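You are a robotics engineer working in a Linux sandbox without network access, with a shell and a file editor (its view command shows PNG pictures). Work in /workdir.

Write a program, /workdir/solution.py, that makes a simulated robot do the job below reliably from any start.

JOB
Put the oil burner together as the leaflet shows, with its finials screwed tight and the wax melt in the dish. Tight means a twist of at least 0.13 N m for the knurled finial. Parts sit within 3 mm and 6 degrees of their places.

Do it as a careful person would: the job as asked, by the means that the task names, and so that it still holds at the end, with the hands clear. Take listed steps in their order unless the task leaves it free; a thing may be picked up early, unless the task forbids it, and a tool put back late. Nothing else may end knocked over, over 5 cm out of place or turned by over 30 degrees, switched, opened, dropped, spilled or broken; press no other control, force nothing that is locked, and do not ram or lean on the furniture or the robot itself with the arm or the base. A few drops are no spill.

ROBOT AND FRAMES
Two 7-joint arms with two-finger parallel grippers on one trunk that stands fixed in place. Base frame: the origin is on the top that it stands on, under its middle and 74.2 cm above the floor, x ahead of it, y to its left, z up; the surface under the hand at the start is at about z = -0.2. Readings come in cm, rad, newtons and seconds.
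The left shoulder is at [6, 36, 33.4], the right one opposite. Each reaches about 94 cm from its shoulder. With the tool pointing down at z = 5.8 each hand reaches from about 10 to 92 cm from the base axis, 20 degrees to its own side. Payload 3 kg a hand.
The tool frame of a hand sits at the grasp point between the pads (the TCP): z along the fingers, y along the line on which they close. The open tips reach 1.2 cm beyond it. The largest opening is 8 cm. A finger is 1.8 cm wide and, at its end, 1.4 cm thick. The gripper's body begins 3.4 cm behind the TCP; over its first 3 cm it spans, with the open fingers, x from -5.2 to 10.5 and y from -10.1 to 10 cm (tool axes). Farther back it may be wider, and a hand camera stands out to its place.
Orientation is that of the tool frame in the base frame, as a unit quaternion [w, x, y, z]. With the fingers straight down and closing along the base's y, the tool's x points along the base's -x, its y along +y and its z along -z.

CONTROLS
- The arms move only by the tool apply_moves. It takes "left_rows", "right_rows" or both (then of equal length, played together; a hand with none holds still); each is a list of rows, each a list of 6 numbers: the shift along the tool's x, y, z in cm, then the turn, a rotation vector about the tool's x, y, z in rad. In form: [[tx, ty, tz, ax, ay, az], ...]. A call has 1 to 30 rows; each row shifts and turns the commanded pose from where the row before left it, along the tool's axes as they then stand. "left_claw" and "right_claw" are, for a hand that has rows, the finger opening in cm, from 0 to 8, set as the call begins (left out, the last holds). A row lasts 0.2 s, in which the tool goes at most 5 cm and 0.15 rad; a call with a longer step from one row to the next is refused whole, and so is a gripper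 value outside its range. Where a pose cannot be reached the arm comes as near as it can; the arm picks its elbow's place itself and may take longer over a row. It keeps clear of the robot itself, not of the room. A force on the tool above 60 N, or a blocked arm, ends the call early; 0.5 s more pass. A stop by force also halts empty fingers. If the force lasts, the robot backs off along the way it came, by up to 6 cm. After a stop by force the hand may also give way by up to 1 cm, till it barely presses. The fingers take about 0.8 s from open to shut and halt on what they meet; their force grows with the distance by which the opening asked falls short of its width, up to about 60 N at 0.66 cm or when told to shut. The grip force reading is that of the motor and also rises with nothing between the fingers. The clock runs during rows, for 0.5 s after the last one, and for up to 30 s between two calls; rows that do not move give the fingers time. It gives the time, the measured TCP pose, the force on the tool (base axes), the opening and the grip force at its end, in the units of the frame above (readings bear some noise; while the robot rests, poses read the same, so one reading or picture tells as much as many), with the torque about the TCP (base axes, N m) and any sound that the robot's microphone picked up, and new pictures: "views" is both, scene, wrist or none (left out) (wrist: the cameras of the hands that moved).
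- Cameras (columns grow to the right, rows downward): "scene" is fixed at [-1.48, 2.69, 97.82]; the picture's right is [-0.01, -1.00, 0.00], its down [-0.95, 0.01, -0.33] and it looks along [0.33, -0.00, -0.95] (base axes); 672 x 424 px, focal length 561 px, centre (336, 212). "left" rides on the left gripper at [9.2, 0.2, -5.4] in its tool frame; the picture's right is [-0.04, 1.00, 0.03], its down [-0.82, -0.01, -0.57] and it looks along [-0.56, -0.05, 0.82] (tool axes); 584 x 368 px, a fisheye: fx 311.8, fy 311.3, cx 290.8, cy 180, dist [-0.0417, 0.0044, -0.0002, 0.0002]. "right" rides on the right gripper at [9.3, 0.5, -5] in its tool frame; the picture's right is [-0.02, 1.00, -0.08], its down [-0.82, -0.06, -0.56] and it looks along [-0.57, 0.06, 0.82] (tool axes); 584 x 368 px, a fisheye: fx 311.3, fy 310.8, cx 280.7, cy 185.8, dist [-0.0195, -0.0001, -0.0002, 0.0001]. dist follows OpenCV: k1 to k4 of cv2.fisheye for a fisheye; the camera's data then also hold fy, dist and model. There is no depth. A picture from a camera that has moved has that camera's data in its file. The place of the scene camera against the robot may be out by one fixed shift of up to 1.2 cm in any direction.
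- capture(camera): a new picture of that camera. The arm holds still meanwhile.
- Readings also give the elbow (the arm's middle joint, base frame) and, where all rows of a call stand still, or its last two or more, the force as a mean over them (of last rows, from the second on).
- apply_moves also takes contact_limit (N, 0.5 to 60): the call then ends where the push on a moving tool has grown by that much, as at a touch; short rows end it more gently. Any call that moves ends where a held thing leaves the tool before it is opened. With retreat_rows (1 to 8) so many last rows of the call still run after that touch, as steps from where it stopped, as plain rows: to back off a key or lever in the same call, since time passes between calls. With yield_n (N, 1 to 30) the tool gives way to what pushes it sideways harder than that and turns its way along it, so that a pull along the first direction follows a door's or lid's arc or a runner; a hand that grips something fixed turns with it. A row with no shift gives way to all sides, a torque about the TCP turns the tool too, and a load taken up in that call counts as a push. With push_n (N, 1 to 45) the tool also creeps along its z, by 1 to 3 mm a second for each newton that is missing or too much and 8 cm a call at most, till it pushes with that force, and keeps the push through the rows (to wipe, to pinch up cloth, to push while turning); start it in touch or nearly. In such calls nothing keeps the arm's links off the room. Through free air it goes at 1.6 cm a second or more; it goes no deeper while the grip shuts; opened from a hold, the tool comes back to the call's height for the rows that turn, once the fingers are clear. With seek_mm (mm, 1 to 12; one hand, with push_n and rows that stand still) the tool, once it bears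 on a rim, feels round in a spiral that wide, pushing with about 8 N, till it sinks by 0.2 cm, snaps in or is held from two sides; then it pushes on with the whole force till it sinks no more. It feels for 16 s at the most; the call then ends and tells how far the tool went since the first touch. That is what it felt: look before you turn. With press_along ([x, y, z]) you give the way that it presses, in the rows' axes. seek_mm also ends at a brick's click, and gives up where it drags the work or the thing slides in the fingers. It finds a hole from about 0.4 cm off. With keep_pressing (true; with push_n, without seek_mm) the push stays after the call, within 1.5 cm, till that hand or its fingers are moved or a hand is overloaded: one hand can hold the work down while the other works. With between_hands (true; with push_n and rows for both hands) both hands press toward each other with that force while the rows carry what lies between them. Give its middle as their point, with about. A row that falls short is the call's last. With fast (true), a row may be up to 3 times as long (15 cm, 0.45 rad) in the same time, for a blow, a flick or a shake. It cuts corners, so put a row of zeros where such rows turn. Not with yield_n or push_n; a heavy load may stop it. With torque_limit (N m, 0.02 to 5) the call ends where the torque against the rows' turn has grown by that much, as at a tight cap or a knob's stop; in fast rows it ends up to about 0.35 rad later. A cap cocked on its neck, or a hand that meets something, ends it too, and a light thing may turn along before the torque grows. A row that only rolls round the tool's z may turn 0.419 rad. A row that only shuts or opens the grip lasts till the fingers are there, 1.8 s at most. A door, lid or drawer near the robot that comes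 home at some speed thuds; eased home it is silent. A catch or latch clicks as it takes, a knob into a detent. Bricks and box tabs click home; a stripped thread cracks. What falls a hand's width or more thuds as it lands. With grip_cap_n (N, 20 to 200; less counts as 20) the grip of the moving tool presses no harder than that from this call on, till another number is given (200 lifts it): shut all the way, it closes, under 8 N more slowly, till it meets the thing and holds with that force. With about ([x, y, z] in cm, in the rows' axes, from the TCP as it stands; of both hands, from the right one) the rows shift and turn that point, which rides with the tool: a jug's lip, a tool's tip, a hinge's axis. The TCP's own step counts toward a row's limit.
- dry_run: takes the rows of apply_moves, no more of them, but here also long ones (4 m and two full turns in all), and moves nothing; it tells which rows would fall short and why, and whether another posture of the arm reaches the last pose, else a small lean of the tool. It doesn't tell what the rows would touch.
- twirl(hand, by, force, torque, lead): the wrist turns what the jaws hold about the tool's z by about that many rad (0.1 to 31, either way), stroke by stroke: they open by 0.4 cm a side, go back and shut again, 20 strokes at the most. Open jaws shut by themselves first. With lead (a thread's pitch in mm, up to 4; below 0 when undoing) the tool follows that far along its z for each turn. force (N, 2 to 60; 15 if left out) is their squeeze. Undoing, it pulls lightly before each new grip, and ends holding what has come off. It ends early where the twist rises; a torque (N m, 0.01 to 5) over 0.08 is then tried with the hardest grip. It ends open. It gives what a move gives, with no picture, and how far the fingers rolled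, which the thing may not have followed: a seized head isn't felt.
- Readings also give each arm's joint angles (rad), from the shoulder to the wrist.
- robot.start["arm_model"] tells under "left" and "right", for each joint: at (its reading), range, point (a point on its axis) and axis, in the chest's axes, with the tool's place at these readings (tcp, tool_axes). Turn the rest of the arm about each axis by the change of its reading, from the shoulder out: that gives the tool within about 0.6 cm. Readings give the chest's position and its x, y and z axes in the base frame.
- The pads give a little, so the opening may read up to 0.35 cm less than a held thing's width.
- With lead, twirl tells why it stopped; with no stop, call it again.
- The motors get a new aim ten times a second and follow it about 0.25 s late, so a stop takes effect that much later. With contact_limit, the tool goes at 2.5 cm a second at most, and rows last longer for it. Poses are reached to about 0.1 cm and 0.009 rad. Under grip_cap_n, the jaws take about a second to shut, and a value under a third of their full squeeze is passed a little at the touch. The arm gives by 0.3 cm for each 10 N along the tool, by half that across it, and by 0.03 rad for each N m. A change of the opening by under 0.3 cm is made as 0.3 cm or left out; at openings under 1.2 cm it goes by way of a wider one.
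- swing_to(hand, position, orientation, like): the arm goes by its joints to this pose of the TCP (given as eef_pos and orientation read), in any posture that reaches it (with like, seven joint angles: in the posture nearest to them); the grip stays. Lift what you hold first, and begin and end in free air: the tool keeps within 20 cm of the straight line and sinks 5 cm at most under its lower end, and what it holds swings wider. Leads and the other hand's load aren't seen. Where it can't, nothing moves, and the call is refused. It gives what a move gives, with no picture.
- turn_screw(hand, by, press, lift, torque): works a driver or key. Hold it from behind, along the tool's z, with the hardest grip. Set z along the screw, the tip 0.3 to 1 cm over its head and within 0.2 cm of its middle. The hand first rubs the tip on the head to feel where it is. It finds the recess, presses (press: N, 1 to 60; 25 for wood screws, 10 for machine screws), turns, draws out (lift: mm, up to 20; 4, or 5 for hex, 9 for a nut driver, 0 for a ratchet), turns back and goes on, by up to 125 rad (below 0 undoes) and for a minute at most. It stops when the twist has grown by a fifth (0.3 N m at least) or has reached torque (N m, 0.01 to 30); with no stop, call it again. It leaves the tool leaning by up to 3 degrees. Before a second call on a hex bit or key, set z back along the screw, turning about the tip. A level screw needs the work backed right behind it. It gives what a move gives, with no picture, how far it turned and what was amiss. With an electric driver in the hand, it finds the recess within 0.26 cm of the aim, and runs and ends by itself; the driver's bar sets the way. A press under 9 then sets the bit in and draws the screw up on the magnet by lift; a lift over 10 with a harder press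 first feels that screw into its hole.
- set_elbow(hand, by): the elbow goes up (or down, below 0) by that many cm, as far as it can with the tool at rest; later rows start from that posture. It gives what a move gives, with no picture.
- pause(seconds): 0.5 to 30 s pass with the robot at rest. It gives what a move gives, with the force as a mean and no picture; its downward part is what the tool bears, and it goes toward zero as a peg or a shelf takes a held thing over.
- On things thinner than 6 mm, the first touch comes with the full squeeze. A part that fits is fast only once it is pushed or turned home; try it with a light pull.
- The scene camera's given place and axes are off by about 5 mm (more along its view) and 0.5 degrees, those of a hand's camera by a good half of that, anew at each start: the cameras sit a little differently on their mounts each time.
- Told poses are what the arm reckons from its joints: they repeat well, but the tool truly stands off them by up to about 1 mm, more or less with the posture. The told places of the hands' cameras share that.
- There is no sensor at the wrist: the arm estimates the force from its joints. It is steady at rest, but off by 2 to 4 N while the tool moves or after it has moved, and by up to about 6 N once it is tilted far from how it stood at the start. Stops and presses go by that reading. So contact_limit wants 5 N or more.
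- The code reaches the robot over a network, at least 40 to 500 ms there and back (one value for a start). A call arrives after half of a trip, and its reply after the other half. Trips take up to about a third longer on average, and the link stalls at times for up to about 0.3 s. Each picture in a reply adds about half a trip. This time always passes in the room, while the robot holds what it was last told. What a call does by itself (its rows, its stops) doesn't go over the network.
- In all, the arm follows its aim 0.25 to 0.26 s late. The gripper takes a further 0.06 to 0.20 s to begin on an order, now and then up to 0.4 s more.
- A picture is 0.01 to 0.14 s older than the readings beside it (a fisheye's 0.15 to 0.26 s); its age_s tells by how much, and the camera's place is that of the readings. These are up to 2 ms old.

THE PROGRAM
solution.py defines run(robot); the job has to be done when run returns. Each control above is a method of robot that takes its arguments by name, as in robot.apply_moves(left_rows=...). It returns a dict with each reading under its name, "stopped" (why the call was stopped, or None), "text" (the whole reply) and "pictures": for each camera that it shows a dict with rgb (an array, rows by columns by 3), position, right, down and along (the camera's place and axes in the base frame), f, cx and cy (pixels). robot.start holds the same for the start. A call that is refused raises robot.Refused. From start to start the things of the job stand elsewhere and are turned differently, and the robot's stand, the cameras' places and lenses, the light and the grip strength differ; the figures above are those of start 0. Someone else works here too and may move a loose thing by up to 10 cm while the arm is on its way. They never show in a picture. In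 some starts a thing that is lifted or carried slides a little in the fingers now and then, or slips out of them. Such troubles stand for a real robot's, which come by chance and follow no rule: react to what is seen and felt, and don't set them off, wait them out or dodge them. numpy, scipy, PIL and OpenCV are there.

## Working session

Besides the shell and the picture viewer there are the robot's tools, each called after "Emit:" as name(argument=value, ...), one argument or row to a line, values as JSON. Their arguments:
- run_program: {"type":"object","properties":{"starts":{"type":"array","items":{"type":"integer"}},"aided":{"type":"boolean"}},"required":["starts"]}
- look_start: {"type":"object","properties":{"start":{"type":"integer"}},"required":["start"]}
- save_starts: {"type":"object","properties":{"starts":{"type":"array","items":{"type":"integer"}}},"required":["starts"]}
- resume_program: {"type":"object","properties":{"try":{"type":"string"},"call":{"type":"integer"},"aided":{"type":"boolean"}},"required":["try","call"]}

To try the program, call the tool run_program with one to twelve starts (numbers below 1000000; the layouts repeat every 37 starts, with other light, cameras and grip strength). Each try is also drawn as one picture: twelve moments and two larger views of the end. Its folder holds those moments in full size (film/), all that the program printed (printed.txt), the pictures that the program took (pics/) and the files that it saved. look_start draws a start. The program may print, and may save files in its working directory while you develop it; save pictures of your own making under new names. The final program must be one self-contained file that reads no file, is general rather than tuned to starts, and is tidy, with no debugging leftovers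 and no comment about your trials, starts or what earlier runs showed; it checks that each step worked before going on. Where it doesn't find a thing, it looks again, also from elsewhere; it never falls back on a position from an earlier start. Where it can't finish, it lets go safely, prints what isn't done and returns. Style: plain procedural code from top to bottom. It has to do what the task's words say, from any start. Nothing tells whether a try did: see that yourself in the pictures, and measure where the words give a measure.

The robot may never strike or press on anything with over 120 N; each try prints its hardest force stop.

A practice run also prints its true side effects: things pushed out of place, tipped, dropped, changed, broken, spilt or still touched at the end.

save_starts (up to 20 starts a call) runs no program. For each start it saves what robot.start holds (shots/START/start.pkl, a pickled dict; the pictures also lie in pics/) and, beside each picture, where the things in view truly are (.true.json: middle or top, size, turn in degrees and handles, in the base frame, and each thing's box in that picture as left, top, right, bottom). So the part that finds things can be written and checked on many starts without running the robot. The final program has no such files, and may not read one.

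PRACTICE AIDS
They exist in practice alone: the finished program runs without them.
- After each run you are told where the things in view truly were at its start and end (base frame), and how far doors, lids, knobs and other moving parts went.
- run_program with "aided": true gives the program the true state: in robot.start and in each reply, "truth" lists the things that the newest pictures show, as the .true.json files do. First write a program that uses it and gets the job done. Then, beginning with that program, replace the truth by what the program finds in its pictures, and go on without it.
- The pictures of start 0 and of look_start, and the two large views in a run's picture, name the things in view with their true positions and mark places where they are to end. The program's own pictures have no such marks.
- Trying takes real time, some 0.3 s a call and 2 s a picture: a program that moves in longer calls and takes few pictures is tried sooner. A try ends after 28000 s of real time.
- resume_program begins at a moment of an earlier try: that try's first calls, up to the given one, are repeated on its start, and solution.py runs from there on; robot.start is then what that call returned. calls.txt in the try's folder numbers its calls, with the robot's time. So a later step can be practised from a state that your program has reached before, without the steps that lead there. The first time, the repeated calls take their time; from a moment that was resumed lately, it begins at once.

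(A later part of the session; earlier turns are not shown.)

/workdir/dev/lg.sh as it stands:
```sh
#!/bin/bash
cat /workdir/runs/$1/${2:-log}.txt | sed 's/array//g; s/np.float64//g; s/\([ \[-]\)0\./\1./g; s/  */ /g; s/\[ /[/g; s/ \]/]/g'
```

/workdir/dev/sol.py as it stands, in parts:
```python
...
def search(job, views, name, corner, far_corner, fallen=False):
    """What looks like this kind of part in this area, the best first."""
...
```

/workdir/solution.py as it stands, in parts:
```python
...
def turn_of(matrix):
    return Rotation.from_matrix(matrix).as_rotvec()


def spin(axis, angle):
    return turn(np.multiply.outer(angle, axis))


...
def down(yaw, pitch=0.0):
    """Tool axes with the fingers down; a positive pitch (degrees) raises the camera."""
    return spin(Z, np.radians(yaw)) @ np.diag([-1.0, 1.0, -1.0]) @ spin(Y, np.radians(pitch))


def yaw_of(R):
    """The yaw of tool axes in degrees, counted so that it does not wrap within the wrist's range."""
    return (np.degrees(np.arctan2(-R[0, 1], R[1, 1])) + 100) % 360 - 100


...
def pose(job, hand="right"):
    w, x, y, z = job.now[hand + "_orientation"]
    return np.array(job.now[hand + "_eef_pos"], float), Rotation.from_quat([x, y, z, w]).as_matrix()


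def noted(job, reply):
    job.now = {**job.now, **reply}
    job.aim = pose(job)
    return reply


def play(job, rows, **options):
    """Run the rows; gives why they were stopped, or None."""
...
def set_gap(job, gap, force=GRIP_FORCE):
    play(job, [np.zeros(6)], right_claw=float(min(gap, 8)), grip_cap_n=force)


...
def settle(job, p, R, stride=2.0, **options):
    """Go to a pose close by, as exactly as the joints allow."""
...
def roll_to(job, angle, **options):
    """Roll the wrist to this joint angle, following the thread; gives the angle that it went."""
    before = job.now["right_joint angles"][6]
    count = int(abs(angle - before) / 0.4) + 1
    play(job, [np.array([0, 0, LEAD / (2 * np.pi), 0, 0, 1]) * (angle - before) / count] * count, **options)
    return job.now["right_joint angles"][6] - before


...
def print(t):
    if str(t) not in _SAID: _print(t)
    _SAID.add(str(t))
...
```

```bash
cd /workdir && dev/lg.sh 020_start18 | awk '$1>585 && $1<612' | cut -c1-200; dev/lg.sh 020_start18 trace | awk '$2>598 && $2<621' | cut -c1-250; echo; dev/lg.sh 020_start20 trace | awk '$2>806 && $2<1133' | grep -v "settle\|set_gap.*claw': 2\." | sed 's/screw_down\///; s/q\[[^]]* \([^ ]*\)\]/q7=\1/' | cut -c1-290 | awk 'NR>12'
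```

```text
588 sight #51 finial[38.72 -10.08 1.71] t0 c0.78 e0.71 err[.02 .02 .01] T0
588 GRASP finial[38.72 -10.08 1.71] t0 c0.85 e0.68 err[.02 .02 .01] T0 direct True room 1.50 tilt 10.00 cost .20
597 held 1.90 finial[39.26 -9.5 8.16] t0 c0.85 e0.68 err[.06 . .06] T0
602 grip #52 [. . .] [. . .] finial[26.25 8.09 13.46] t0 c0.85 e0.68 err[.05 -.01 .06] T0
602 base True [-.03 -.03 .] .62
608 stop [26.32 8.21 12.41] [-1.5, -.2, -1.2] ['contact_limit'] []
608 lower .65
288 601.7 travel/follow 16[-4.46 21.22 -6.01 .01 -. -.03] {} p[26.3 8.14 14.03] q[.39 .28 .73 2.32 -.21 .8 .38] F[-2.6 .7 -1.2] M[-.01 -.33 -.03] g1.9 []
289 602.5 check_grip/look 1[. . . . . .] {'views': 'wrist'} p[26.29 8.14 14.03] q[.39 .28 .73 2.32 -.21 .79 .38] F[-2.5 .6 -1.5] M[. -.32 -.02] g1.9 []
290 604.4 put_home/settle 4[-.22 .01 1.42 . -. -.] {'contact_limit': 8} p[26.24 8.07 12.53] q[.41 .32 .71 2.32 -.25 .77 .4] F[-2.2 -.6 -1.9] M[.01 -.35 -.06] g1.9 []
291 605.2 put_home/settle 1[-.03 . -.01 -. -. .] {'contact_limit': 8} p[26.25 8.07 12.54] q[.41 .32 .71 2.32 -.25 .77 .4] F[-2.7 -.7 -1.8] M[.01 -.38 -.06] g1.9 []
292 606.0 put_home/settle 1[-.03 . -.01 -. -. .] {'contact_limit': 8} p[26.29 8.16 12.52] q[.41 .32 .71 2.32 -.26 .77 .4] F[-1.9 -.6 -1.2] M[-.03 -.29 -.15] g1.9 []
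293 607.7 put_home/lower 11[-.22 . 1.27 . . .] {'contact_limit': 6} p[26.32 8.21 12.41] q[.41 .33 .71 2.31 -.26 .77 .4] F[-1.5 -.2 -1.2] M[-.02 -.21 -.09] g1.9 [] STOP stopped in row 5 (right hand): the force on the tool changed by as muc
294 618.4 try_step/put_home 2[. . . . . .] {'push_n': 8, 'seek_mm': 3, 'press_along': [-.1702940726068378, .0021439145156624804, .9853909541220304]} p[25.89 7.53 11.74] q[.41 .33 .7 2.34 -.26 .75 .39] F[-1.8 -1.3 -1.5] M[.05 -.29 -.07] g1.8 ['the rig
295 620.0 put_home/lower 5[-.09 . .48 . . .] {'contact_limit': 6} p[25.89 7.53 11.74] q[.41 .33 .7 2.34 -.26 .75 .39] F[-1. -.2 -.7] M[-.04 -.23 -.07] g1.8 [] STOP stopped in row 4 (right hand): the force on the tool changed by as muc

403 846.1 set_gap 1[. . . . . .] {'right_claw': .0, 'grip_cap_n': 20} p[27.74 5.21 10.42] q7=-2.83 F[2.4 -.9 -.2] M[.11 . -.15] g1.85 []
404 849.0 roll_to 12[. . .07 . . 4.55] {'torque_limit': .35} p[27.9 5.25 10.32] q7=1.25 F[5. 4.2 -.3] M[-.12 -.07 -.16] g1.78 []
406 853.4 roll_to 12[. . -.07 . . -4.55] {} p[27.65 5.17 10.45] q7=-2.85 F[-.2 .4 -.5] M[-.19 .08 -.17] g2.8 []
408 855.4 set_gap 1[. . . . . .] {'right_claw': .0, 'grip_cap_n': 20} p[27.73 5.16 10.42] q7=-2.85 F[2.4 -.3 -.1] M[-.16 .03 -.18] g1.82 []
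409 859.1 roll_to 12[. . .07 . . 4.58] {'torque_limit': .35} p[27.84 5.24 10.36] q7=1.26 F[6.4 2.3 1.2] M[-.29 .12 -.2] g1.78 []
411 863.7 roll_to 12[. . -.07 . . -4.56] {} p[27.68 5.19 10.42] q7=-2.86 F[.6 1.3 1.2] M[-.18 .25 -.13] g2.8 []
413 866.1 set_gap 1[. . . . . .] {'right_claw': .0, 'grip_cap_n': 20} p[27.72 5.19 10.44] q7=-2.86 F[2.1 . .8] M[-.13 -.14 .02] g1.78 []
414 869.0 roll_to 12[. . .07 . . 4.59] {'torque_limit': .35} p[27.84 5.27 10.34] q7=1.28 F[4.7 1.2 -.5] M[-.19 -.14 -.07] g1.78 []
416 873.4 roll_to 12[. . -.07 . . -4.58] {} p[27.58 5.25 10.46] q7=-2.87 F[.8 .2 .9] M[.08 .1 -.23] g2.76 []
419 876.5 set_gap 1[. . . . . .] {'right_claw': .0, 'grip_cap_n': 20} p[27.74 5.18 10.43] q7=-2.87 F[2.8 -1.1 1.] M[-.15 .25 -.26] g1.78 []
420 881.5 roll_to 12[. . .07 . . 4.59] {'torque_limit': .35} p[27.82 5.23 10.36] q7=1.28 F[4. 2. 1.8] M[-.03 .15 -.05] g1.78 []
422 885.9 roll_to 12[. . -.07 . . -4.58] {} p[27.64 5.18 10.44] q7=-2.87 F[1.4 .3 1.1] M[-.05 .43 -.06] g2.76 []
424 888.2 set_gap 1[. . . . . .] {'right_claw': .0, 'grip_cap_n': 20} p[27.73 5.16 10.42] q7=-2.86 F[3.9 -.8 1.2] M[-.04 .24 -.02] g1.78 []
425 891.6 roll_to 12[. . .07 . . 4.59] {'torque_limit': .35} p[27.61 5.28 10.35] q7=1.27 F[-2. 2.3 -.2] M[.04 .13 -.01] g1.85 []
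427 895.5 roll_to 12[. . -.07 . . -4.57] {} p[27.68 5.18 10.49] q7=-2.86 F[-1.3 1.7 .4] M[-.14 . -.15] g2.87 []
429 897.7 set_gap 1[. . . . . .] {'right_claw': .0, 'grip_cap_n': 20} p[27.72 5.17 10.48] q7=-2.85 F[2. .5 1.] M[-.27 .15 -.04] g1.89 []
430 901.5 roll_to 12[. . .07 . . 4.58] {'torque_limit': .35} p[27.68 5.27 10.32] q7=1.28 F[.4 -.9 .] M[.25 .06 -.12] g1.85 []
432 904.6 roll_to 8[. . -.05 . . -3.07] {} p[27.67 5.25 10.41] q7=-1.55 F[-.1 -.3 .] M[-.07 .11 -.29] g2.87 []
435 915.5 try_step/screw_down twirl 1[0 0 0 0 0 0] {'hand': 'right', 'by': 2, 'force': 15, 'torque': .27, 'lead': 1.0} p[27.75 5.27 10.36] q7=.27 F[-.1 -.1 .7] M[.03 .03 -.09] g3.04 ['fingers rolled: 2.007', 'strokes: 2']
436 917.2 roll_to 6[. . -.03 . . -2.07] {} p[27.78 5.28 10.45] q7=-1.63 F[-1. .9 -.1] M[-.24 -.06 .02] g3.04 []
439 928.6 try_step/screw_down twirl 1[0 0 0 0 0 0] {'hand': 'right', 'by': 2, 'force': 15, 'torque': .27, 'lead': 1.0} p[27.75 5.27 10.42] q7=.2 F[-.7 .2 .5] M[-.14 .02 -.15] g2.97 ['fingers rolled: 2.007', 'strokes: 2']
440 930.2 roll_to 5[. . -.03 . . -1.99] {} p[27.7 5.32 10.54] q7=-1.63 F[. .5 1.] M[-.09 .09 -.13] g2.97 []
443 940.4 try_step/screw_down twirl 1[0 0 0 0 0 0] {'hand': 'right', 'by': 2, 'force': 15, 'torque': .27, 'lead': 1.0} p[27.75 5.23 10.44] q7=.19 F[-.4 .4 1.1] M[-.05 .08 -.12] g2.97 ['fingers rolled: 2.007', 'strokes: 2']
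444 942.0 roll_to 5[. . -.03 . . -1.99] {} p[27.79 5.33 10.48] q7=-1.63 F[-.9 .8 1.1] M[-.2 .06 .04] g2.97 []
448 953.6 try_step/screw_down twirl 1[0 0 0 0 0 0] {'hand': 'right', 'by': 2, 'force': 15, 'torque': .22, 'lead': 1.0} p[27.75 5.3 10.38] q7=.2 F[-.4 -.1 1.2] M[-.05 . -.08] g2.97 ['fingers rolled: 2.007', 'strokes: 2']
449 955.2 roll_to 5[. . -.03 . . -2.] {} p[27.81 5.27 10.5] q7=-1.64 F[.1 1.3 -.6] M[.02 .14 -.28] g2.97 []
452 965.5 try_step/screw_down twirl 1[0 0 0 0 0 0] {'hand': 'right', 'by': 2, 'force': 15, 'torque': .22, 'lead': 1.0} p[27.79 5.31 10.42] q7=.2 F[-.3 -.2 2.] M[-.09 .16 -.18] g2.97 ['fingers rolled: 2.007', 'strokes: 2']
453 967.0 roll_to 5[. . -.03 . . -2.] {} p[27.73 5.31 10.52] q7=-1.63 F[-.1 .5 -.3] M[-.02 .07 -.15] g2.97 []
456 977.9 try_step/screw_down twirl 1[0 0 0 0 0 0] {'hand': 'right', 'by': 2, 'force': 15, 'torque': .18, 'lead': 1.0} p[27.79 5.35 10.45] q7=.19 F[-.5 1.6 .8] M[-.25 .04 -.11] g2.97 ['fingers rolled: 2.007', 'strokes: 2']
457 979.6 back_out/draw_back 6[-. -. -2.82 . . .] {'contact_limit': 20} p[27.76 5.31 13.23] q7=.13 F[.9 .4 -.5] M[-.2 .23 -.1] g2.97 []
458 980.4 see_seat/look 1[. . . . . .] {'views': 'wrist'} p[27.75 5.33 13.22] q7=.13 F[.9 .4 -.6] M[-.2 .23 -.1] g2.97 []
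459 982.1 travel/follow 5[.15 .05 -.18 -. . .] {} p[27.62 5.19 13.43] q7=.12 F[.7 .5 -1.5] M[.01 .05 -.24] g2.97 []
463 988.2 roll_to 9[. . -.06 . . -3.49] {} p[27.63 5.22 10.52] q7=-2.95 F[-.5 -.1 .6] M[.01 .02 -.11] g2.97 []
465 990.6 set_gap 1[. . . . . .] {'right_claw': .0, 'grip_cap_n': 20} p[27.71 5.18 10.52] q7=-2.95 F[2.5 -.8 .3] M[-.29 .15 .02] g1.85 []
466 993.6 roll_to 12[. . .07 . . 4.68] {'torque_limit': .35} p[27.67 5.27 10.34] q7=1.29 F[.6 1.2 .] M[-.13 -.03 .01] g1.85 []
468 997.5 roll_to 12[. . -.07 . . -4.59] {} p[27.67 5.26 10.48] q7=-2.87 F[-1.7 1. -1.2] M[-.18 -.21 -.11] g2.83 []
470 999.7 set_gap 1[. . . . . .] {'right_claw': .0, 'grip_cap_n': 20} p[27.73 5.26 10.47] q7=-2.87 F[1.4 -.8 -1.] M[-.16 -.11 -.06] g1.89 []
471 1004.8 roll_to 12[. . .07 . . 4.6] {'torque_limit': .35} p[27.65 5.25 10.39] q7=1.3 F[-2. 2.9 2.2] M[.01 .17 .1] g1.82 []
473 1008.8 roll_to 12[. . -.07 . . -4.59] {} p[27.67 5.22 10.44] q7=-2.87 F[-.7 -.4 .5] M[-.07 .12 -.15] g2.83 []
475 1011.0 set_gap 1[. . . . . .] {'right_claw': .0, 'grip_cap_n': 20} p[27.74 5.21 10.47] q7=-2.88 F[2.4 -1.7 -.2] M[-.07 .11 -.09] g1.85 []
476 1015.1 roll_to 12[. . .07 . . 4.6] {'torque_limit': .35} p[27.66 5.25 10.36] q7=1.3 F[.8 1.3 .6] M[-.17 .14 .03] g1.82 []
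478 1019.3 roll_to 12[. . -.07 . . -4.6] {} p[27.65 5.23 10.41] q7=-2.88 F[-.2 .2 .4] M[-.08 .16 .01] g2.83 []
480 1021.4 set_gap 1[. . . . . .] {'right_claw': .0, 'grip_cap_n': 20} p[27.73 5.19 10.39] q7=-2.88 F[2.9 -.3 -.1] M[-.18 .08 -.18] g1.85 []
481 1026.8 roll_to 12[. . .07 . . 4.61] {'torque_limit': .35} p[27.66 5.26 10.34] q7=1.31 F[.9 -.2 -.1] M[-.09 .23 -.04] g1.82 []
483 1030.8 roll_to 12[. . -.07 . . -4.61] {} p[27.63 5.21 10.44] q7=-2.88 F[-.5 .1 .8] M[-.02 .07 -.09] g2.83 []
485 1032.9 set_gap 1[. . . . . .] {'right_claw': .0, 'grip_cap_n': 20} p[27.73 5.21 10.46] q7=-2.88 F[2. -.2 1.6] M[-.16 .07 .01] g1.85 []
486 1035.9 roll_to 12[. . .07 . . 4.61] {'torque_limit': .35} p[27.73 5.26 10.34] q7=1.3 F[.6 .7 1.3] M[-.19 .21 -.01] g1.82 []
488 1039.8 roll_to 12[. . -.07 . . -4.6] {} p[27.65 5.24 10.48] q7=-2.89 F[1. . -.8] M[-.05 .26 -.28] g2.83 []
490 1041.8 set_gap 1[. . . . . .] {'right_claw': .0, 'grip_cap_n': 20} p[27.74 5.21 10.47] q7=-2.89 F[3.4 -.2 -.2] M[-.11 .1 -.17] g1.85 []
491 1044.0 roll_to 12[. . .07 . . 4.61] {'torque_limit': .35} p[27.68 5.26 10.4] q7=-1.64 F[-1.4 .3 .7] M[-.2 -.12 .02] g1.78 [] STOP stopped in row 5 (right hand): the torque grew by the amount asked; th
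493 1046.6 roll_to 5[. . -.03 . . -1.67] {} p[27.7 5.29 10.45] q7=-3.09 F[-1. .2 -.1] M[-.12 -.05 -.16] g2.8 []
495 1048.9 set_gap 1[. . . . . .] {'right_claw': .0, 'grip_cap_n': 20} p[27.72 5.25 10.45] q7=-3.07 F[3.2 2.5 .5] M[-.11 .02 -.08] g1.78 []
496 1052.9 roll_to 12[. . .08 . . 4.8] {'torque_limit': .35} p[27.64 5.25 10.33] q7=1.28 F[-.7 1.4 1.1] M[-.12 .06 -.07] g1.78 []
498 1056.8 roll_to 12[. . -.07 . . -4.58] {} p[27.66 5.27 10.48] q7=-2.88 F[-.2 -.8 -.3] M[-.06 -.08 -.15] g2.8 []
500 1059.0 set_gap 1[. . . . . .] {'right_claw': .0, 'grip_cap_n': 20} p[27.71 5.23 10.45] q7=-2.88 F[2.2 -1.4 -.3] M[-.03 . -.19] g1.85 []
501 1064.3 roll_to 12[. . .07 . . 4.61] {'torque_limit': .35} p[27.64 5.25 10.37] q7=1.29 F[. 4.4 .2] M[-.08 .07 .04] g1.82 []
503 1068.3 roll_to 12[. . -.07 . . -4.6] {} p[27.68 5.16 10.44] q7=-2.88 F[.7 .6 1.7] M[-.09 .15 -.24] g2.8 []
505 1070.4 set_gap 1[. . . . . .] {'right_claw': .0, 'grip_cap_n': 20} p[27.69 5.17 10.44] q7=-2.88 F[3.3 -.7 1.1] M[-.09 .24 -.14] g1.85 []
506 1075.8 roll_to 12[. . .07 . . 4.61] {'torque_limit': .35} p[27.64 5.26 10.33] q7=1.31 F[-.5 1.4 .4] M[. .07 .06] g1.82 []
508 1079.1 roll_to 8[. . -.05 . . -3.11] {} p[27.67 5.25 10.45] q7=-1.58 F[-.2 .4 1.4] M[. .09 .06] g2.8 []
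511 1090.4 try_step/screw_down twirl 1[0 0 0 0 0 0] {'hand': 'right', 'by': 2, 'force': 15, 'torque': .27, 'lead': 1.0} p[27.78 5.32 10.38] q7=.26 F[-1. -1. .4] M[.07 .08 -.11] g2.87 ['fingers rolled: 2.007', 'strokes: 2']
512 1092.3 roll_to 6[. . -.03 . . -2.06] {} p[27.73 5.29 10.47] q7=-1.63 F[.8 2.7 .7] M[-.26 .03 -.1] g2.87 []
515 1103.3 try_step/screw_down twirl 1[0 0 0 0 0 0] {'hand': 'right', 'by': 2, 'force': 15, 'torque': .27, 'lead': 1.0} p[27.74 5.29 10.41] q7=.2 F[.4 .3 .8] M[-.01 .19 -.07] g2.9 ['fingers rolled: 2.007', 'strokes: 2']
516 1104.9 roll_to 5[. . -.03 . . -2.] {} p[27.77 5.26 10.46] q7=-1.64 F[.3 .7 .] M[-.12 .05 -.22] g2.9 []
519 1114.8 try_step/screw_down twirl 1[0 0 0 0 0 0] {'hand': 'right', 'by': 2, 'force': 15, 'torque': .27, 'lead': 1.0} p[27.78 5.17 10.48] q7=.19 F[-1.7 -.8 1.3] M[.01 .01 .12] g2.9 ['fingers rolled: 2.007', 'strokes: 2']
520 1116.4 roll_to 5[. . -.03 . . -1.99] {} p[27.8 5.13 10.51] q7=-1.64 F[-1. .9 .] M[-.1 .04 -.14] g2.9 []
523 1130.1 try_step/screw_down twirl 1[0 0 0 0 0 0] {'hand': 'right', 'by': 2, 'force': 15, 'torque': .22, 'lead': 1.0} p[27.67 5.28 10.49] q7=-1.57 F[-1. .8 -.1] M[.04 -.04 -.03] g2.9 ['fingers rolled: .035', 'strokes: 2', 'stopped: the twist at the wrist rose to the torque asked for'] ST
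524 1131.6 try_step/screw_down 5[-.04 .04 -6.45 . . .] {} p[27.64 5.23 16.9] q7=-1.83 F[.3 -.4 .] M[-.01 .01 -.12] g2.9 []
525 1132.4 see_seat/look 1[. . . . . .] {'views': 'wrist'} p[27.64 5.25 16.9] q7=-1.83 F[.1 -.3 .] M[-.02 . -.12] g2.9 []
```

```bash
cd /workdir && for s in 16 15 17 30; do echo == $s; dev/lg.sh 020_start$s | grep -c "slipped"; dev/lg.sh 020_start$s | grep -c "GRASP"; done; dev/lg.sh 020_start16 trace | grep -B1 "left the tool" | sed 's/q\[[^]]*\]//' | cut -c1-250
```

```text
== 16
4
25
== 15
1
15
== 17
1
15
== 30
1
23
294 669.6 fetch/pick_up 4[. -.27 -1.48 -. -. -.] {'contact_limit': 15} p[41.55 -3.78 4.05]  F[-1.5 -1.2 .3] M[.19 -.14 -.05] g1.86 []
295 671.0 pick_up/draw_back 3[-. -. -5. . . .] {} p[41.24 -4.54 8.85]  F[-.6 -1.2 .4] M[.22 -.02 -.06] g0.14 [] STOP stopped in row 3 (right hand): the held thing left the tool; the comma
--
339 771.4 fetch/pick_up 4[.25 -. -1.49 . -. -.] {'contact_limit': 15} p[43.05 -3.62 3.64]  F[.3 -1.5 -1.] M[.22 .08 .] g2.32 []
340 772.8 pick_up/draw_back 3[. . -5. . . .] {} p[42.24 -4.14 8.62]  F[-.3 -.9 -.4] M[.22 -.01 .05] g1.16 [] STOP stopped in row 3 (right hand): the held thing left the tool; the comma
--
384 872.2 pick_up/draw_back 3[. . -5. . . .] {} p[40.13 -12.08 8.8]  F[-.6 -1.3 2.4] M[.16 -.06 .08] g1.81 []
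385 873.9 travel/follow 5[-.6 .01 2.53 -.03 .02 -.02] {} p[39.58 -12.39 7.25]  F[-1.5 .2 .6] M[.03 -.21 .14] g1.0 [] STOP stopped in row 4 (right hand): the held thing left the tool; the comma
--
546 1234.6 fetch/pick_up 4[-.01 -.01 -1.52 -. -. .] {'contact_limit': 15} p[40.28 -6.53 3.78]  F[-.3 -.5 -.9] M[-.02 -.03 -.06] g1.81 []
547 1236.0 pick_up/draw_back 3[. -. -5. . . .] {} p[40.26 -6.51 8.81]  F[.2 -1.4 .2] M[.19 .11 -.04] g0.68 [] STOP stopped in row 3 (right hand): the held thing left the tool; the comma
```

```bash
cd /workdir && for s in 16 18 20 15 2 17 30; do echo -n "$s: "; grep "twirl" runs/020_start$s/trace.txt | sed "s/.*'torque': \([0-9.]*\).*rolled: \([-0-9.]*\).*strokes: \([0-9]*\)'\(.\{0,30\}\).*/\1:\2:\3\4/; s/, 'stopped: the twist at the w/T/; s/\]//" | tr '\n' ' '; echo; done; grep -n "twirl" runs/020_start20/calls.txt | head -12 | cut -c1-120; awk '$0 ~ /107[0-9]\./' runs/020_start30/calls.txt | cut -c1-150 | tail -8; head -3 runs/020_start30/calls.txt | cut -c1-200
```

```text
16: 0.27:2.007:2 0.27:2.007:2 0.27:2.007:2 0.22:2.007:2 0.22:1.414:3T 0.27:2.007:2 0.27:2.007:2 0.27:2.007:2 0.22:0.541:2T 0.27:2.007:2 0.27:2.007:2 0.27:2.007:2 0.22:0.646:2T 
18: 0.27:2.007:3 0.27:2.007:3 0.27:2.007:3 0.22:0.384:2T 0.27:2.007:2 0.27:2.007:3 0.27:2.007:3 0.22:0.035:2T 0.27:2.007:3 0.27:2.007:3 0.27:2.007:3 0.22:0.035:2T 
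20: 0.27:2.007:2 0.27:2.007:2 0.27:2.007:2 0.22:2.007:3 0.22:2.007:3 0.18:0.384:2T 0.27:2.007:2 0.27:2.007:2 0.27:2.007:2 0.22:2.007:2 0.22:2.007:2 0.18:1.1:3T 0.27:2.007:2 0.27:2.007:2 0.27:2.007:2 0.22:2.007:2 0.22:2.007:2 0.18:2.007:2 0.27:2.007:2 0.27:2.007:2 0.27:2.007:2 0.22:0.035:2T 
15: 0.27:0.733:2T 0.27:0.925:2T 0.27:0.925:2T 
2: 0.27:0.209:2T 0.27:2.007:3 0.27:0.82:2T 0.27:0.925:2T 
17: 0.27:2.007:2 0.27:2.007:2 0.27:2.007:2 0.22:1.344:2T 0.27:2.007:3 0.27:2.007:2 0.27:2.007:2 0.22:0.925:2T 0.27:2.007:2 0.27:2.007:3 0.27:2.007:3 0.22:0.035:2T 
30: 0.27:2.007:2 0.27:1.152:2T 0.27:2.007:2 0.27:2.007:2 0.27:1.047:2T 
307:307 482.1 s twirl
311:311 494.1 s twirl
315:315 506.8 s twirl
319:319 527.7 s twirl
323:323 549.1 s twirl
327:327 566.1 s twirl
405:405 707.5 s twirl
409:409 719.7 s twirl
413:413 731.3 s twirl
417:417 743.6 s twirl
421:421 757.4 s twirl
425:425 775.6 s twirl
510 1071.9 s set_elbow
511 1073.2 s apply_moves
512 1074.4 s apply_moves
513 1075.4 s dry_run
514 1076.9 s apply_moves
515 1078.1 s apply_moves
516 1079.2 s dry_run
517 1079.6 s dry_run
1 4.1 s apply_moves
2 6.4 s swing_to
3 8.8 s apply_moves
```

```bash
cd /workdir && grep -l "crack" runs/020_*/trace.txt; cp solution.py dev/keep.py; cat src/[a-z]_*.py > solution.py; cat >> solution.py <<'E'


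def run(robot):
    job = Record(robot=robot, now={}, held=None)
    noted(job, robot.start)
    def fin():
        play(job, [np.zeros(6)], views="wrist")
        p = pose(job)[0]
        T = [t for t in job.now['truth'] if 'finial' in t['name']]
        t = min(T, key=lambda t: np.linalg.norm(p - t['centre']))
        return t['centre'][2], t['yaw']
    p = pose(job)[0]; q7 = job.now["right_joint angles"][6]
    print(fin())
    def back():
        roll_to(job, q7); settle(job, p, down(yaw_of(pose(job)[1])))
    for force, torque in ((15, .18), (40, .18), (40, .22), (40, .27), (60, .27), (60, .32), (60, .4)):
        r = noted(job, robot.twirl(hand="right", by=2, force=force, torque=torque, lead=1))
        print(force, torque, [l[:40] for l in r['text'].split('\n') if l.startswith(('fingers r', 'strokes', 'stopped', 'heard'))], fin())
        back()
    for force in (20, 200):
        set_gap(job, 0, force=force); M = []
        print(job.now['right_finger_force'], job.now['right_finger_gap'])
        for i in range(8):
            play(job, [[0, 0, 0, 0, 0, 0.0]]); M.append(job.now['right_moment'][2])
        for i in range(12):
            play(job, [[0, 0, 0, 0, 0, 0.1]]); M.append(job.now['right_moment'][2])
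        print(force, M, np.mean(M[:8]), np.mean(M[10:]))
        print([robot.pause(seconds=2)['right_moment'][2] for _ in range(4)])
        set_gap(job, 2.8); print([robot.pause(seconds=2)['right_moment'][2] for _ in range(4)], fin()); back()
E
```

```text
(no output)
```

Emit:
resume_program(
  try="020_start20",
  call=306,
  aided=true,
)

```text
start 20: the program ran to its end; ended at 665 s after 95 calls; force stops 0; side effects: the hand isn't clear of ob column0; picture: runs/021_start20/film.png
truly, at the start (base frame, cm): candle cup middle [32.5, -0.8, 0.9], turned 105.0 degrees; pink tea light middle [15.5, -1.9, 0.0], turned 169.0 degrees; glass wind shield middle [54.2, -11.4, 1.8], turned 14.0 degrees; brass dish ring middle [36.4, 28.9, 1.2], turned -92.0 degrees; wooden column middle [24.6, 23.1, 3.5], turned -11.0 degrees; wooden column middle [21.9, 26.4, 3.5], turned -47.0 degrees; wooden column middle [24.1, 31.4, 3.5], turned -85.0 degrees; ceramic dish middle [46.7, -25.2, 0.2], turned -168.0 degrees; lavender wax melt middle [40.7, 12.6, 0.9], turned 45.0 degrees; knurled finial middle [22.7, -24.9, 0.2], turned -58.0 degrees; knurled finial middle [39.0, -3.9, 1.1], turned 139.0 degrees; knurled finial middle [30.3, -25.9, 0.2], turned 55.0 degrees; blue t-shirt middle [40.4, 57.3, 2.0], its own corners (two of the hem, then the upper outer ends) [[34.0, 58.6, -0.6], [37.6, 50.1, -0.6], [40.8, 47.7, -0.7], [35.3, 65.2, -0.7]], the middle of its top edge [50.5, 56.1, -0.6], 20% lying open; oil burner leaflet middle [60.0, 15.9, 12.5], turned -88.0 degrees; laundry detergent middle [64.8, -36.3, 13.5], turned 150.0 degrees; clothes peg middle [89.5, -5.9, 10.7], turned 150.0 degrees
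truly, at the end (base frame, cm): candle cup middle [29.7, 9.3, 2.4], turned 179.0 degrees; pink tea light middle [29.6, 9.3, 3.4], turned 143.0 degrees; glass wind shield middle [29.7, 9.3, 4.1], turned 88.0 degrees; brass dish ring middle [30.7, 9.4, 8.7], turned -86.0 degrees; wooden column middle [34.1, 9.7, 5.0], turned -118.0 degrees; wooden column middle [27.8, 5.4, 5.0], turned -14.0 degrees; wooden column middle [27.3, 13.0, 5.0], turned -148.0 degrees; ceramic dish middle [46.7, -25.2, 0.2], turned -168.0 degrees; lavender wax melt middle [40.7, 12.6, 0.9], turned 45.0 degrees; knurled finial middle [22.7, -24.9, 0.2], turned -58.0 degrees; knurled finial middle [34.1, 9.6, 9.9], turned -67.0 degrees; knurled finial middle [30.3, -25.9, 0.2], turned 55.0 degrees; marble burner base middle [29.7, 9.3, 4.9], turned -86.0 degrees; green work board middle [33.0, 9.6, 0.3], turned -85.0 degrees; oil burner leaflet middle [60.0, 15.9, 12.5], turned -88.0 degrees; blue t-shirt middle [40.4, 57.3, 2.0], its own corners (two of the hem, then the upper outer ends) [[34.0, 58.6, -0.6], [37.6, 50.1, -0.6], [40.8, 47.7, -0.7], [35.3, 65.2, -0.7]], the middle of its top edge [50.5, 56.1, -0.6], 20% lying open
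truly, parts that move: clothes peg jaw turns from 0 (shut) to 21 (open) degrees: -0 at the start, -0 to -0 on the way, -0 at the end
(9.9, -46.0)
15 0.18 ['fingers rolled: 1.798', 'strokes: 3', 'stopped: the twist at the wrist rose to '] (9.9, -49.0)
40 0.18 ['fingers rolled: 0.035', 'strokes: 2', 'stopped: the twist at the wrist rose to '] (9.9, -52.0)
40 0.22 ['fingers rolled: 0.035', 'strokes: 2', 'stopped: the twist at the wrist rose to '] (9.9, -54.0)
40 0.27 ['fingers rolled: 0.035', 'strokes: 2', 'stopped: the twist at the wrist rose to '] (9.9, -55.0)
60 0.27 ['fingers rolled: 0.035', 'strokes: 2', 'stopped: the twist at the wrist rose to '] (9.9, -56.0)
60 0.32 ['fingers rolled: 0.192', 'strokes: 2', 'stopped: the twist at the wrist rose to '] (9.9, -60.0)
60 0.4 ['fingers rolled: 0.192', 'strokes: 2', 'stopped: the twist at the wrist rose to '] (9.9, -62.0)
17.6 1.89
20 [-0.16, -0.17, -0.16, -0.17, -0.17, -0.16, -0.16, -0.17, -0.17, -0.4, -0.11, -0.04, 0.01, -0.05, -0.15, 0.0, -0.2, -0.25, -0.03, -0.06] -0.165 -0.08800000000000001
[-0.07, -0.03, -0.08, -0.02]
[-0.16, -0.16, -0.15, -0.15] (9.9, -62.0)
50.4 1.82
200 [-0.25, -0.27, -0.27, -0.26, -0.27, -0.28, -0.28, -0.27, -0.36, 0.02, 0.27, 0.13, 0.04, -0.03, 0.05, -0.11, -0.22, -0.19, 0.25, 0.06] -0.26875000000000004 0.025
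[-0.18, -0.17, -0.16, -0.16]
[-0.29, -0.3, -0.3, -0.3] (9.9, -67.0)
```

```bash
cd /workdir && dev/lg.sh 020_start20 trace | grep "roll_to\|twirl" | head -20 | cut -c1-70 | awk '{print $1,$2,$3,$NF}' | tr '\n' ';'; echo; awk '$1>275 && $1<300' runs/020_start20/calls.txt | tr '\n' ';'; cat src/[a-z]_*.py > solution.py; cat >> solution.py <<'E'


def run(robot):
    job = Record(robot=robot, now={}, held=None)
    noted(job, robot.start)
    def fin():
        play(job, [np.zeros(6)], views="wrist")
        p = pose(job)[0]
        T = [t for t in job.now['truth'] if 'finial' in t['name']]
        t = min(T, key=lambda t: np.linalg.norm(p - t['centre']))
        return t['centre'][2], t['yaw']
    set_gap(job, 2.8, force=200)
    p = pose(job)[0]; q7 = -1.6
    print(fin())
    def back():
        roll_to(job, q7); settle(job, p, down(yaw_of(pose(job)[1])))
    back()
    def tw(force, torque):
        r = noted(job, robot.twirl(hand="right", by=2, force=force, torque=torque, lead=1))
        print(force, torque, [l[:21] for l in r['text'].split('\n') if l.startswith(('fingers r', 'strokes', 'stopped', 'heard'))], fin())
        back()
        return r['stopped']
    for _ in range(12):
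        if tw(35, .27): break
    tw(35, .27); tw(60, .32); tw(60, .4)
E
```

```text
206 396.0 screw_down/roll_to 10.;209 401.3 screw_down/roll_to .35;211 405.7 screw_down/roll_to 10;214 411.2 screw_down/roll_to .35;216 415.2 screw_down/roll_to 10;219 420.5 screw_down/roll_to .35;221 424.4 screw_down/roll_to 10;224 430.0 screw_down/roll_to .35;226 433.9 screw_down/roll_to 10;229 439.0 screw_down/roll_to .35;231 443.0 screw_down/roll_to 10;234 448.1 screw_down/roll_to .35;236 452.1 screw_down/roll_to 10;239 457.4 screw_down/roll_to .35;241 461.4 screw_down/roll_to 10;244 468.4 screw_down/roll_to .35;246 471.5 screw_down/roll_to 10.;249 482.1 try_step/screw_down ';250 483.9 screw_down/roll_to 10.4;253 494.1 try_step/screw_down ';
276 417.5 s apply_moves;277 420.5 s apply_moves;278 421.5 s apply_moves;279 424.4 s apply_moves;280 425.2 s apply_moves;281 426.6 s apply_moves;282 430.0 s apply_moves;283 430.9 s apply_moves;284 433.9 s apply_moves;285 434.7 s apply_moves;286 436.1 s apply_moves;287 439.0 s apply_moves;288 440.0 s apply_moves;289 443.0 s apply_moves;290 443.8 s apply_moves;291 445.1 s apply_moves;292 448.1 s apply_moves;293 449.1 s apply_moves;294 452.1 s apply_moves;295 452.9 s apply_moves;296 454.4 s apply_moves;297 457.4 s apply_moves;298 458.4 s apply_moves;299 461.4 s apply_moves;
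```

Emit:
resume_program(
  try="020_start20",
  call=288,
  aided=true,
)

```text
start 20: the program ran to its end; ended at 564 s after 40 calls; force stops 0; side effects: the hand isn't clear of ob column0; picture: runs/022_start20/film.png
truly, at the start (base frame, cm): candle cup middle [32.5, -0.8, 0.9], turned 105.0 degrees; pink tea light middle [15.5, -1.9, 0.0], turned 169.0 degrees; glass wind shield middle [54.2, -11.4, 1.8], turned 14.0 degrees; brass dish ring middle [36.4, 28.9, 1.2], turned -92.0 degrees; wooden column middle [24.6, 23.1, 3.5], turned -11.0 degrees; wooden column middle [21.9, 26.4, 3.5], turned -47.0 degrees; wooden column middle [24.1, 31.4, 3.5], turned -85.0 degrees; ceramic dish middle [46.7, -25.2, 0.2], turned -168.0 degrees; lavender wax melt middle [40.7, 12.6, 0.9], turned 45.0 degrees; knurled finial middle [22.7, -24.9, 0.2], turned -58.0 degrees; knurled finial middle [39.0, -3.9, 1.1], turned 139.0 degrees; knurled finial middle [30.3, -25.9, 0.2], turned 55.0 degrees; blue t-shirt middle [40.4, 57.3, 2.0], its own corners (two of the hem, then the upper outer ends) [[34.0, 58.6, -0.6], [37.6, 50.1, -0.6], [40.8, 47.7, -0.7], [35.3, 65.2, -0.7]], the middle of its top edge [50.5, 56.1, -0.6], 20% lying open; oil burner leaflet middle [60.0, 15.9, 12.5], turned -88.0 degrees; laundry detergent middle [64.8, -36.3, 13.5], turned 150.0 degrees; clothes peg middle [89.5, -5.9, 10.7], turned 150.0 degrees
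truly, at the end (base frame, cm): candle cup middle [29.7, 9.3, 2.4], turned 179.0 degrees; pink tea light middle [29.7, 9.3, 3.4], turned 143.0 degrees; glass wind shield middle [29.8, 9.3, 4.1], turned 88.0 degrees; brass dish ring middle [30.7, 9.4, 8.7], turned -86.0 degrees; wooden column middle [34.1, 9.7, 5.0], turned -118.0 degrees; wooden column middle [27.8, 5.4, 5.0], turned -14.0 degrees; wooden column middle [27.2, 12.9, 5.0], turned -148.0 degrees; ceramic dish middle [46.7, -25.2, 0.2], turned -168.0 degrees; lavender wax melt middle [40.7, 12.6, 0.9], turned 45.0 degrees; knurled finial middle [22.7, -24.9, 0.2], turned -58.0 degrees; knurled finial middle [34.1, 9.7, 9.9], turned -59.0 degrees; knurled finial middle [30.3, -25.9, 0.2], turned 55.0 degrees; marble burner base middle [29.7, 9.3, 4.9], turned -86.0 degrees; green work board middle [33.0, 9.6, 0.3], turned -85.0 degrees; oil burner leaflet middle [60.0, 15.9, 12.5], turned -88.0 degrees; blue t-shirt middle [40.4, 57.3, 2.0], its own corners (two of the hem, then the upper outer ends) [[34.0, 58.6, -0.6], [37.6, 50.1, -0.6], [40.8, 47.7, -0.7], [35.3, 65.2, -0.7]], the middle of its top edge [50.5, 56.1, -0.6], 20% lying open
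truly, parts that move: clothes peg jaw turns from 0 (shut) to 21 (open) degrees: -0 at the start, -0 to -0 on the way, -0 at the end
(10.1, -138.0)
35 0.27 ['fingers rolled: 2.007', 'strokes: 2'] (10.1, 106.0)
35 0.27 ['fingers rolled: 2.007', 'strokes: 2'] (10.0, -9.0)
35 0.27 ['fingers rolled: 2.007', 'strokes: 2'] (10.0, -117.0)
35 0.27 ['fingers rolled: 2.007', 'strokes: 2'] (10.0, 129.0)
35 0.27 ['fingers rolled: 2.007', 'strokes: 2'] (10.0, 20.0)
35 0.27 ['fingers rolled: 1.414', 'strokes: 3', 'stopped: the twist at'] (9.9, -49.0)
35 0.27 ['fingers rolled: 0.035', 'strokes: 2', 'stopped: the twist at'] (9.9, -50.0)
60 0.32 ['fingers rolled: 0.209', 'strokes: 2', 'stopped: the twist at'] (9.9, -55.0)
60 0.4 ['fingers rolled: 0.384', 'strokes: 2', 'stopped: the twist at'] (9.9, -59.0)
```

```bash
cd /workdir && for f in runs/0{15,16,19,20}_*/log.txt; do grep -H -B2 -A2 "seek_mm" $f | sed 's/runs.//; s/.log.txt//; s/\([ \[-]\)0\./\1./g; s/  */ /g' | cut -c1-190 | grep -v "contact_limit"; done 2>/dev/null; echo; for s in 1 16 18 20 15 2 17 30; do dev/lg.sh 020_start$s | grep " lower " | awk '{printf "%s ", $3}'; echo; done
```

```text
015_start13-351 lower 3.90
015_start13:363 stop [36.57 4.05 8.17] [1.3, .6, -1.3] ['push_n', 'seek_mm', 'press_along'] ['the right tool went since the first touch: [-.19, -.04, -.03]']
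015_start13-365 lower -.03
--
015_start13-418 lower 3.03
015_start13:437 stop [30.14 8.37 8.08] [-1.1, .2, -.1] ['push_n', 'seek_mm', 'press_along'] ['the right tool went since the first touch: [.07, -.37, -.09]']
015_start13-438 lower -.12
--
015_start13-490 lower 4.45
015_start13:498 stop [28.97 .2 8.4 ] [-.2, .8, -2.2] ['push_n', 'seek_mm', 'press_along'] ['the right tool went since the first touch: [.01, .03, -.02]']
015_start13-500 lower .12
020_start18-608 lower .65
020_start18:618 stop [25.89 7.53 11.74] [-1.8, -1.3, -1.5] ['push_n', 'seek_mm', 'press_along'] ['the right tool went since the first touch: [-.49, -.71, -.67]']
020_start18-620 lower -.02
020_start2-644 lower .36
020_start2:651 stop [25.6 4.25 11.85] [3.0, -.8, 1.2] ['push_n', 'seek_mm', 'press_along'] ['the right tool went since the first touch: [.27, -.02, -.48]']
020_start2-652 lower -.13
--
020_start2-958 lower .54
020_start2:968 stop [25.14 -3.4 11.78] [2.0, .2, .3] ['push_n', 'seek_mm', 'press_along'] ['the right tool went since the first touch: [-.06, .29, -.49]']
020_start2-970 lower .03
020_start30-604 lower 8.30
020_start30:613 stop [25.91 -3.09 8.07] [.4, -1.2, -1.2] ['push_n', 'seek_mm', 'press_along'] ['the right tool went since the first touch: [-.02, -.01, -7.97]']
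020_start30-615 lower .04

-.09 .03 -.01 .12 .08 .13 .14 .07 
.17 .13 .09 .10 .14 .11 .10 .21 .07 1.66 .20 -.02 .20 -.06 .05 .18 .04 .03 -.12 
.11 -.01 .03 .07 .07 .10 .15 .06 -.13 .65 -.02 -.24 -.12 -.01 -.03 -.03 .04 .00 .01 -.08 
.04 .11 .03 .10 .11 .04 .07 .07 .06 .08 .01 -.15 
-.00 .03 .04 .06 .05 .04 .11 .11 .08 .06 .05 .08 -.03 .07 
.09 .11 .11 .08 .07 .10 .05 .09 .07 .06 -.02 .36 -.13 .08 -.20 -.03 .54 .03 .03 -.12 
.05 .07 -.01 .07 .10 .01 .07 .14 -.01 .01 .01 -.00 .01 .00 
.07 .02 .15 .04 .04 .01 8.30 .04 .12 .13 .07 
```

```bash
cd /workdir && cat src/[a-z]_*.py > solution.py; cat >> solution.py <<'E'


def run(robot):
    import pickle, re
    job = Record(robot=robot, now={}, held=None)
    noted(job, robot.start)
    out = []
    here = pose(job)
    safe = (np.array([34., -36, 14]), down(0, 0))
    def test(c, R):
        p = c - R @ [np.clip(-0.57 * R[2, 0], -0.4, 0.4), 0, 0.7]
        rows = []
        stops = [here, (np.array([33., -36, 16]), here[1]), (np.array([33., -36, 16]), R), (p - 6.5 * R[:, 2], R), (p - 3 * R[:, 2], R), (p, R)]
        for (a, A), (b, B) in zip(stops, stops[1:]):
            rows.append(np.r_[(b - a) @ A, turn_of(A.T @ B)].tolist())
        return robot.dry_run(right_rows=rows)["text"]
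    print(here[0], yaw_of(here[1]), job.now["right_joint angles"])
    for r in (11.9, 10.5):
        c = np.array([6 + r, -35.3, 0.1])
        for yaw in (-90, -60, -30, 0, 30, 60, 90, 120, 150, 180, 210, 240):
            for lean in (0, 15, 30, 40, 50, 55):
                R = spin(Y, np.radians(lean)) @ down(yaw)
                try: t = test(c, R)
                except robot.Refused as e: t = 'REF ' + str(e)
                out.append((r, yaw, lean, t))
    pickle.dump(out, open('dry.pkl', 'wb'))
E
```

```text
(no output)
```

Emit:
resume_program(
  try="020_start30",
  call=515,
)

```text
start 30: the program ran to its end; ended at 1145 s after 144 calls; force stops 0; side effects: none; picture: runs/023_start30/film.png
truly, at the start (base frame, cm): candle cup middle [15.5, -2.1, 0.0], turned -2.0 degrees; pink tea light middle [15.2, 3.7, 0.0], turned 16.0 degrees; glass wind shield middle [16.9, -25.2, 2.2], turned 116.0 degrees; brass dish ring middle [36.0, 19.3, 1.2], turned -94.0 degrees; wooden column middle [23.8, 14.5, 3.6], turned -113.0 degrees; wooden column middle [25.0, 17.5, 3.6], turned 51.0 degrees; wooden column middle [22.3, 24.8, 3.6], turned 108.0 degrees; ceramic dish middle [39.4, -16.3, 1.0], turned 5.0 degrees; lavender wax melt middle [43.4, -1.8, 0.9], turned 64.0 degrees; knurled finial middle [37.0, -25.0, 1.1], turned 37.0 degrees; knurled finial middle [25.1, -33.2, 0.2], turned 44.0 degrees; knurled finial middle [50.1, -25.2, 0.2], turned 135.0 degrees; oil burner leaflet middle [56.7, 2.3, 12.5], turned -90.0 degrees; spray bottle middle [81.0, 42.4, 23.7], turned -40.0 degrees; wash powder box middle [52.7, -43.1, 7.7], turned -6.0 degrees; blue t-shirt middle [42.2, 47.7, 2.0], its own corners (two of the hem,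 then the upper outer ends) [[35.9, 49.4, -0.6], [38.8, 40.7, -0.6], [41.9, 38.1, -0.7], [37.7, 55.9, -0.7]], the middle of its top edge [52.2, 45.7, -0.6], 20% lying open
truly, at the end (base frame, cm): pink tea light middle [28.0, 0.6, 3.4], turned -14.0 degrees; glass wind shield middle [27.9, 0.6, 4.1], turned 76.0 degrees; brass dish ring middle [28.9, 0.6, 8.8], turned -90.0 degrees; wooden column middle [25.7, -3.2, 5.1], turned 42.0 degrees; wooden column middle [25.7, 4.5, 5.1], turned 60.0 degrees; ceramic dish middle [39.4, -16.3, 1.0], turned 5.0 degrees; lavender wax melt middle [43.4, -1.8, 0.9], turned 64.0 degrees; knurled finial middle [32.4, 0.6, 10.0], turned -128.0 degrees; knurled finial middle [17.9, -35.2, 0.2], turned 47.0 degrees; knurled finial middle [25.7, 4.5, 10.0], turned 30.0 degrees; wrapped toilet roll middle [29.0, -52.0, 4.2], turned 111.0 degrees; wash powder box middle [52.7, -43.1, 7.7], turned -6.0 degrees; marble burner base middle [27.9, 0.6, 5.0], turned -90.0 degrees; green work board middle [31.2, 0.7, 0.3], turned -89.0 degrees; blue t-shirt middle [42.2, 47.7, 2.0], its own corners (two of the hem, then the upper outer ends) [[35.9, 49.4, -0.6], [38.8, 40.7, -0.6], [41.9, 38.1, -0.7], [37.7, 55.9, -0.7]], the middle of its top edge [52.2, 45.7, -0.6], 20% lying open
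[ 22.73 -33.57   5.03] 20.094467470628246 [-2.044, -0.314, 2.391, 2.82, 0.183, 0.979, -0.253]
```

```bash
cd /workdir/dev && cat > x.py <<'E'
import pickle,re,collections
o=pickle.load(open('/workdir/runs/023_start30/dry.pkl','rb'))
rows=collections.OrderedDict(); ex={}
for r,yaw,lean,t in o:
    if 'every row' in t: s='OK'
    else:
        m=re.search(r'short: row (\d)[^(]*\(row \d: ([^;]*); short by ([\d.]+) cm and ([\d.]+)',t)
        s=(f"r{m[1]}{'B' if 'body' in m[2] else 'L'}{m[3]}" if m else t[:10])+('*' if 'another posture' in t else '')
        ex[re.sub(r'[-\d.]+','#',t)[-130:]]=t
    rows.setdefault((r,yaw),[]).append(s)
for k,v in rows.items(): print(k,' '.join(f'{x:9}' for x in v))
for t in list(ex.values())[:5]: print(t)
E
python3 x.py
```

```text
(11.9, -90) r3B16.8   r3B9.0    r3B2.2    r4B1.3    r5B1.4    OK       
(11.9, -60) r3B17.4   r3B9.0    r4B3.5    r5B2.7    OK        OK       
(11.9, -30) r3B17.4   r3B10.5   r4B2.0    r5B1.2    OK        OK       
(11.9, 0) r3B17.4   r3B10.6   r4B3.2    r4B0.6    r5B0.5    OK       
(11.9, 30) r3B17.4   r3B10.5   r4B2.0    r5B1.4    OK        OK       
(11.9, 60) r3B17.4   r3B9.0    r4B3.5    r5B2.6    OK        OK       
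(11.9, 90) r3B16.8   r3B9.0    r3B2.2    r4B1.3    r5B1.4    OK       
(11.9, 120) r3B16.8   r3B9.0    r4B3.5    r5B2.7    OK        OK       
(11.9, 150) r3B16.8   r3B9.2    r5B0.7    OK        OK        OK       
(11.9, 180) r2L0.1    r3B11.1   r3L1.5    OK        OK        OK       
(11.9, 210) r3B16.8   r3B9.5    r5B0.7    OK        OK        OK       
(11.9, 240) r3B16.8   r3B9.0    r4B3.5    r5B2.7    OK        OK       
(10.5, -90) r3B18.1   r3B10.5   r3L3.8    r4B3.5    r5B3.3    r5B2.2   
(10.5, -60) r3B18.7   r3B11.7   r3B1.6    r4B1.9    r5B2.7    r5B2.4   
(10.5, -30) r3B18.7   r3B11.9   r3B0.8    r4B0.4    r5B0.5    OK       
(10.5, 0) r3B18.7   r3B11.9   r3B0.9    r4B2.6    r5B2.2    r5B1.0   
(10.5, 30) r3B18.7   r3B11.9   r3B0.8    r4B0.6    r5B0.6    OK       
(10.5, 60) r3B18.7   r3B11.7   r3B1.6    r4B1.9    r5B2.7    r5B2.4   
(10.5, 90) r3B18.1   r3B11.7   r3B3.8    r4B3.5    r5B3.1    r5B2.2   
(10.5, 120) r3B18.1   r3B11.7   r3B1.8    r4B2.0    r5B2.7    r5B2.4   
(10.5, 150) r3B18.1   r3B10.5   r3B0.8    r5B2.7    OK        OK       
(10.5, 180) r2L0.1    r3B11.9   r3B5.1    r5B0.9    OK        OK       
(10.5, 210) r3B18.1   r3B10.5   r3B0.8    r5B2.7    OK        OK       
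(10.5, 240) r3B18.1   r3B10.5   r3B1.8    r4B2.0    r5B2.7    r5B2.4   
right hand would fall short: row 3, 4, 5 (row 3: the arm would meet the robot's body; short by 1.8 cm and 0.0 rad; no clear posture reaches the last pose from here)
right hand would fall short: row 5 (row 5: the arm would meet the robot's body; short by 2.7 cm and 0.0 rad; no clear posture reaches the last pose from here; it does with the tool turned by [0.175, 0.14, -0.14] rad about the base axes)
right hand would fall short: row 2, 3, 4, 5 (row 2: joint 4, 7 at its end (1 is at the shoulder); short by 0.1 cm and 0.157 rad; no clear posture reaches the last pose from here)
right hand would fall short: row 4, 5 (row 4: the arm would meet the robot's body; short by 2.0 cm and 0.0 rad; no clear posture reaches the last pose from here)
right hand would fall short: row 5 (row 5: the arm would meet the robot's body; short by 2.4 cm and 0.0 rad; no clear posture reaches the last pose from here)
```

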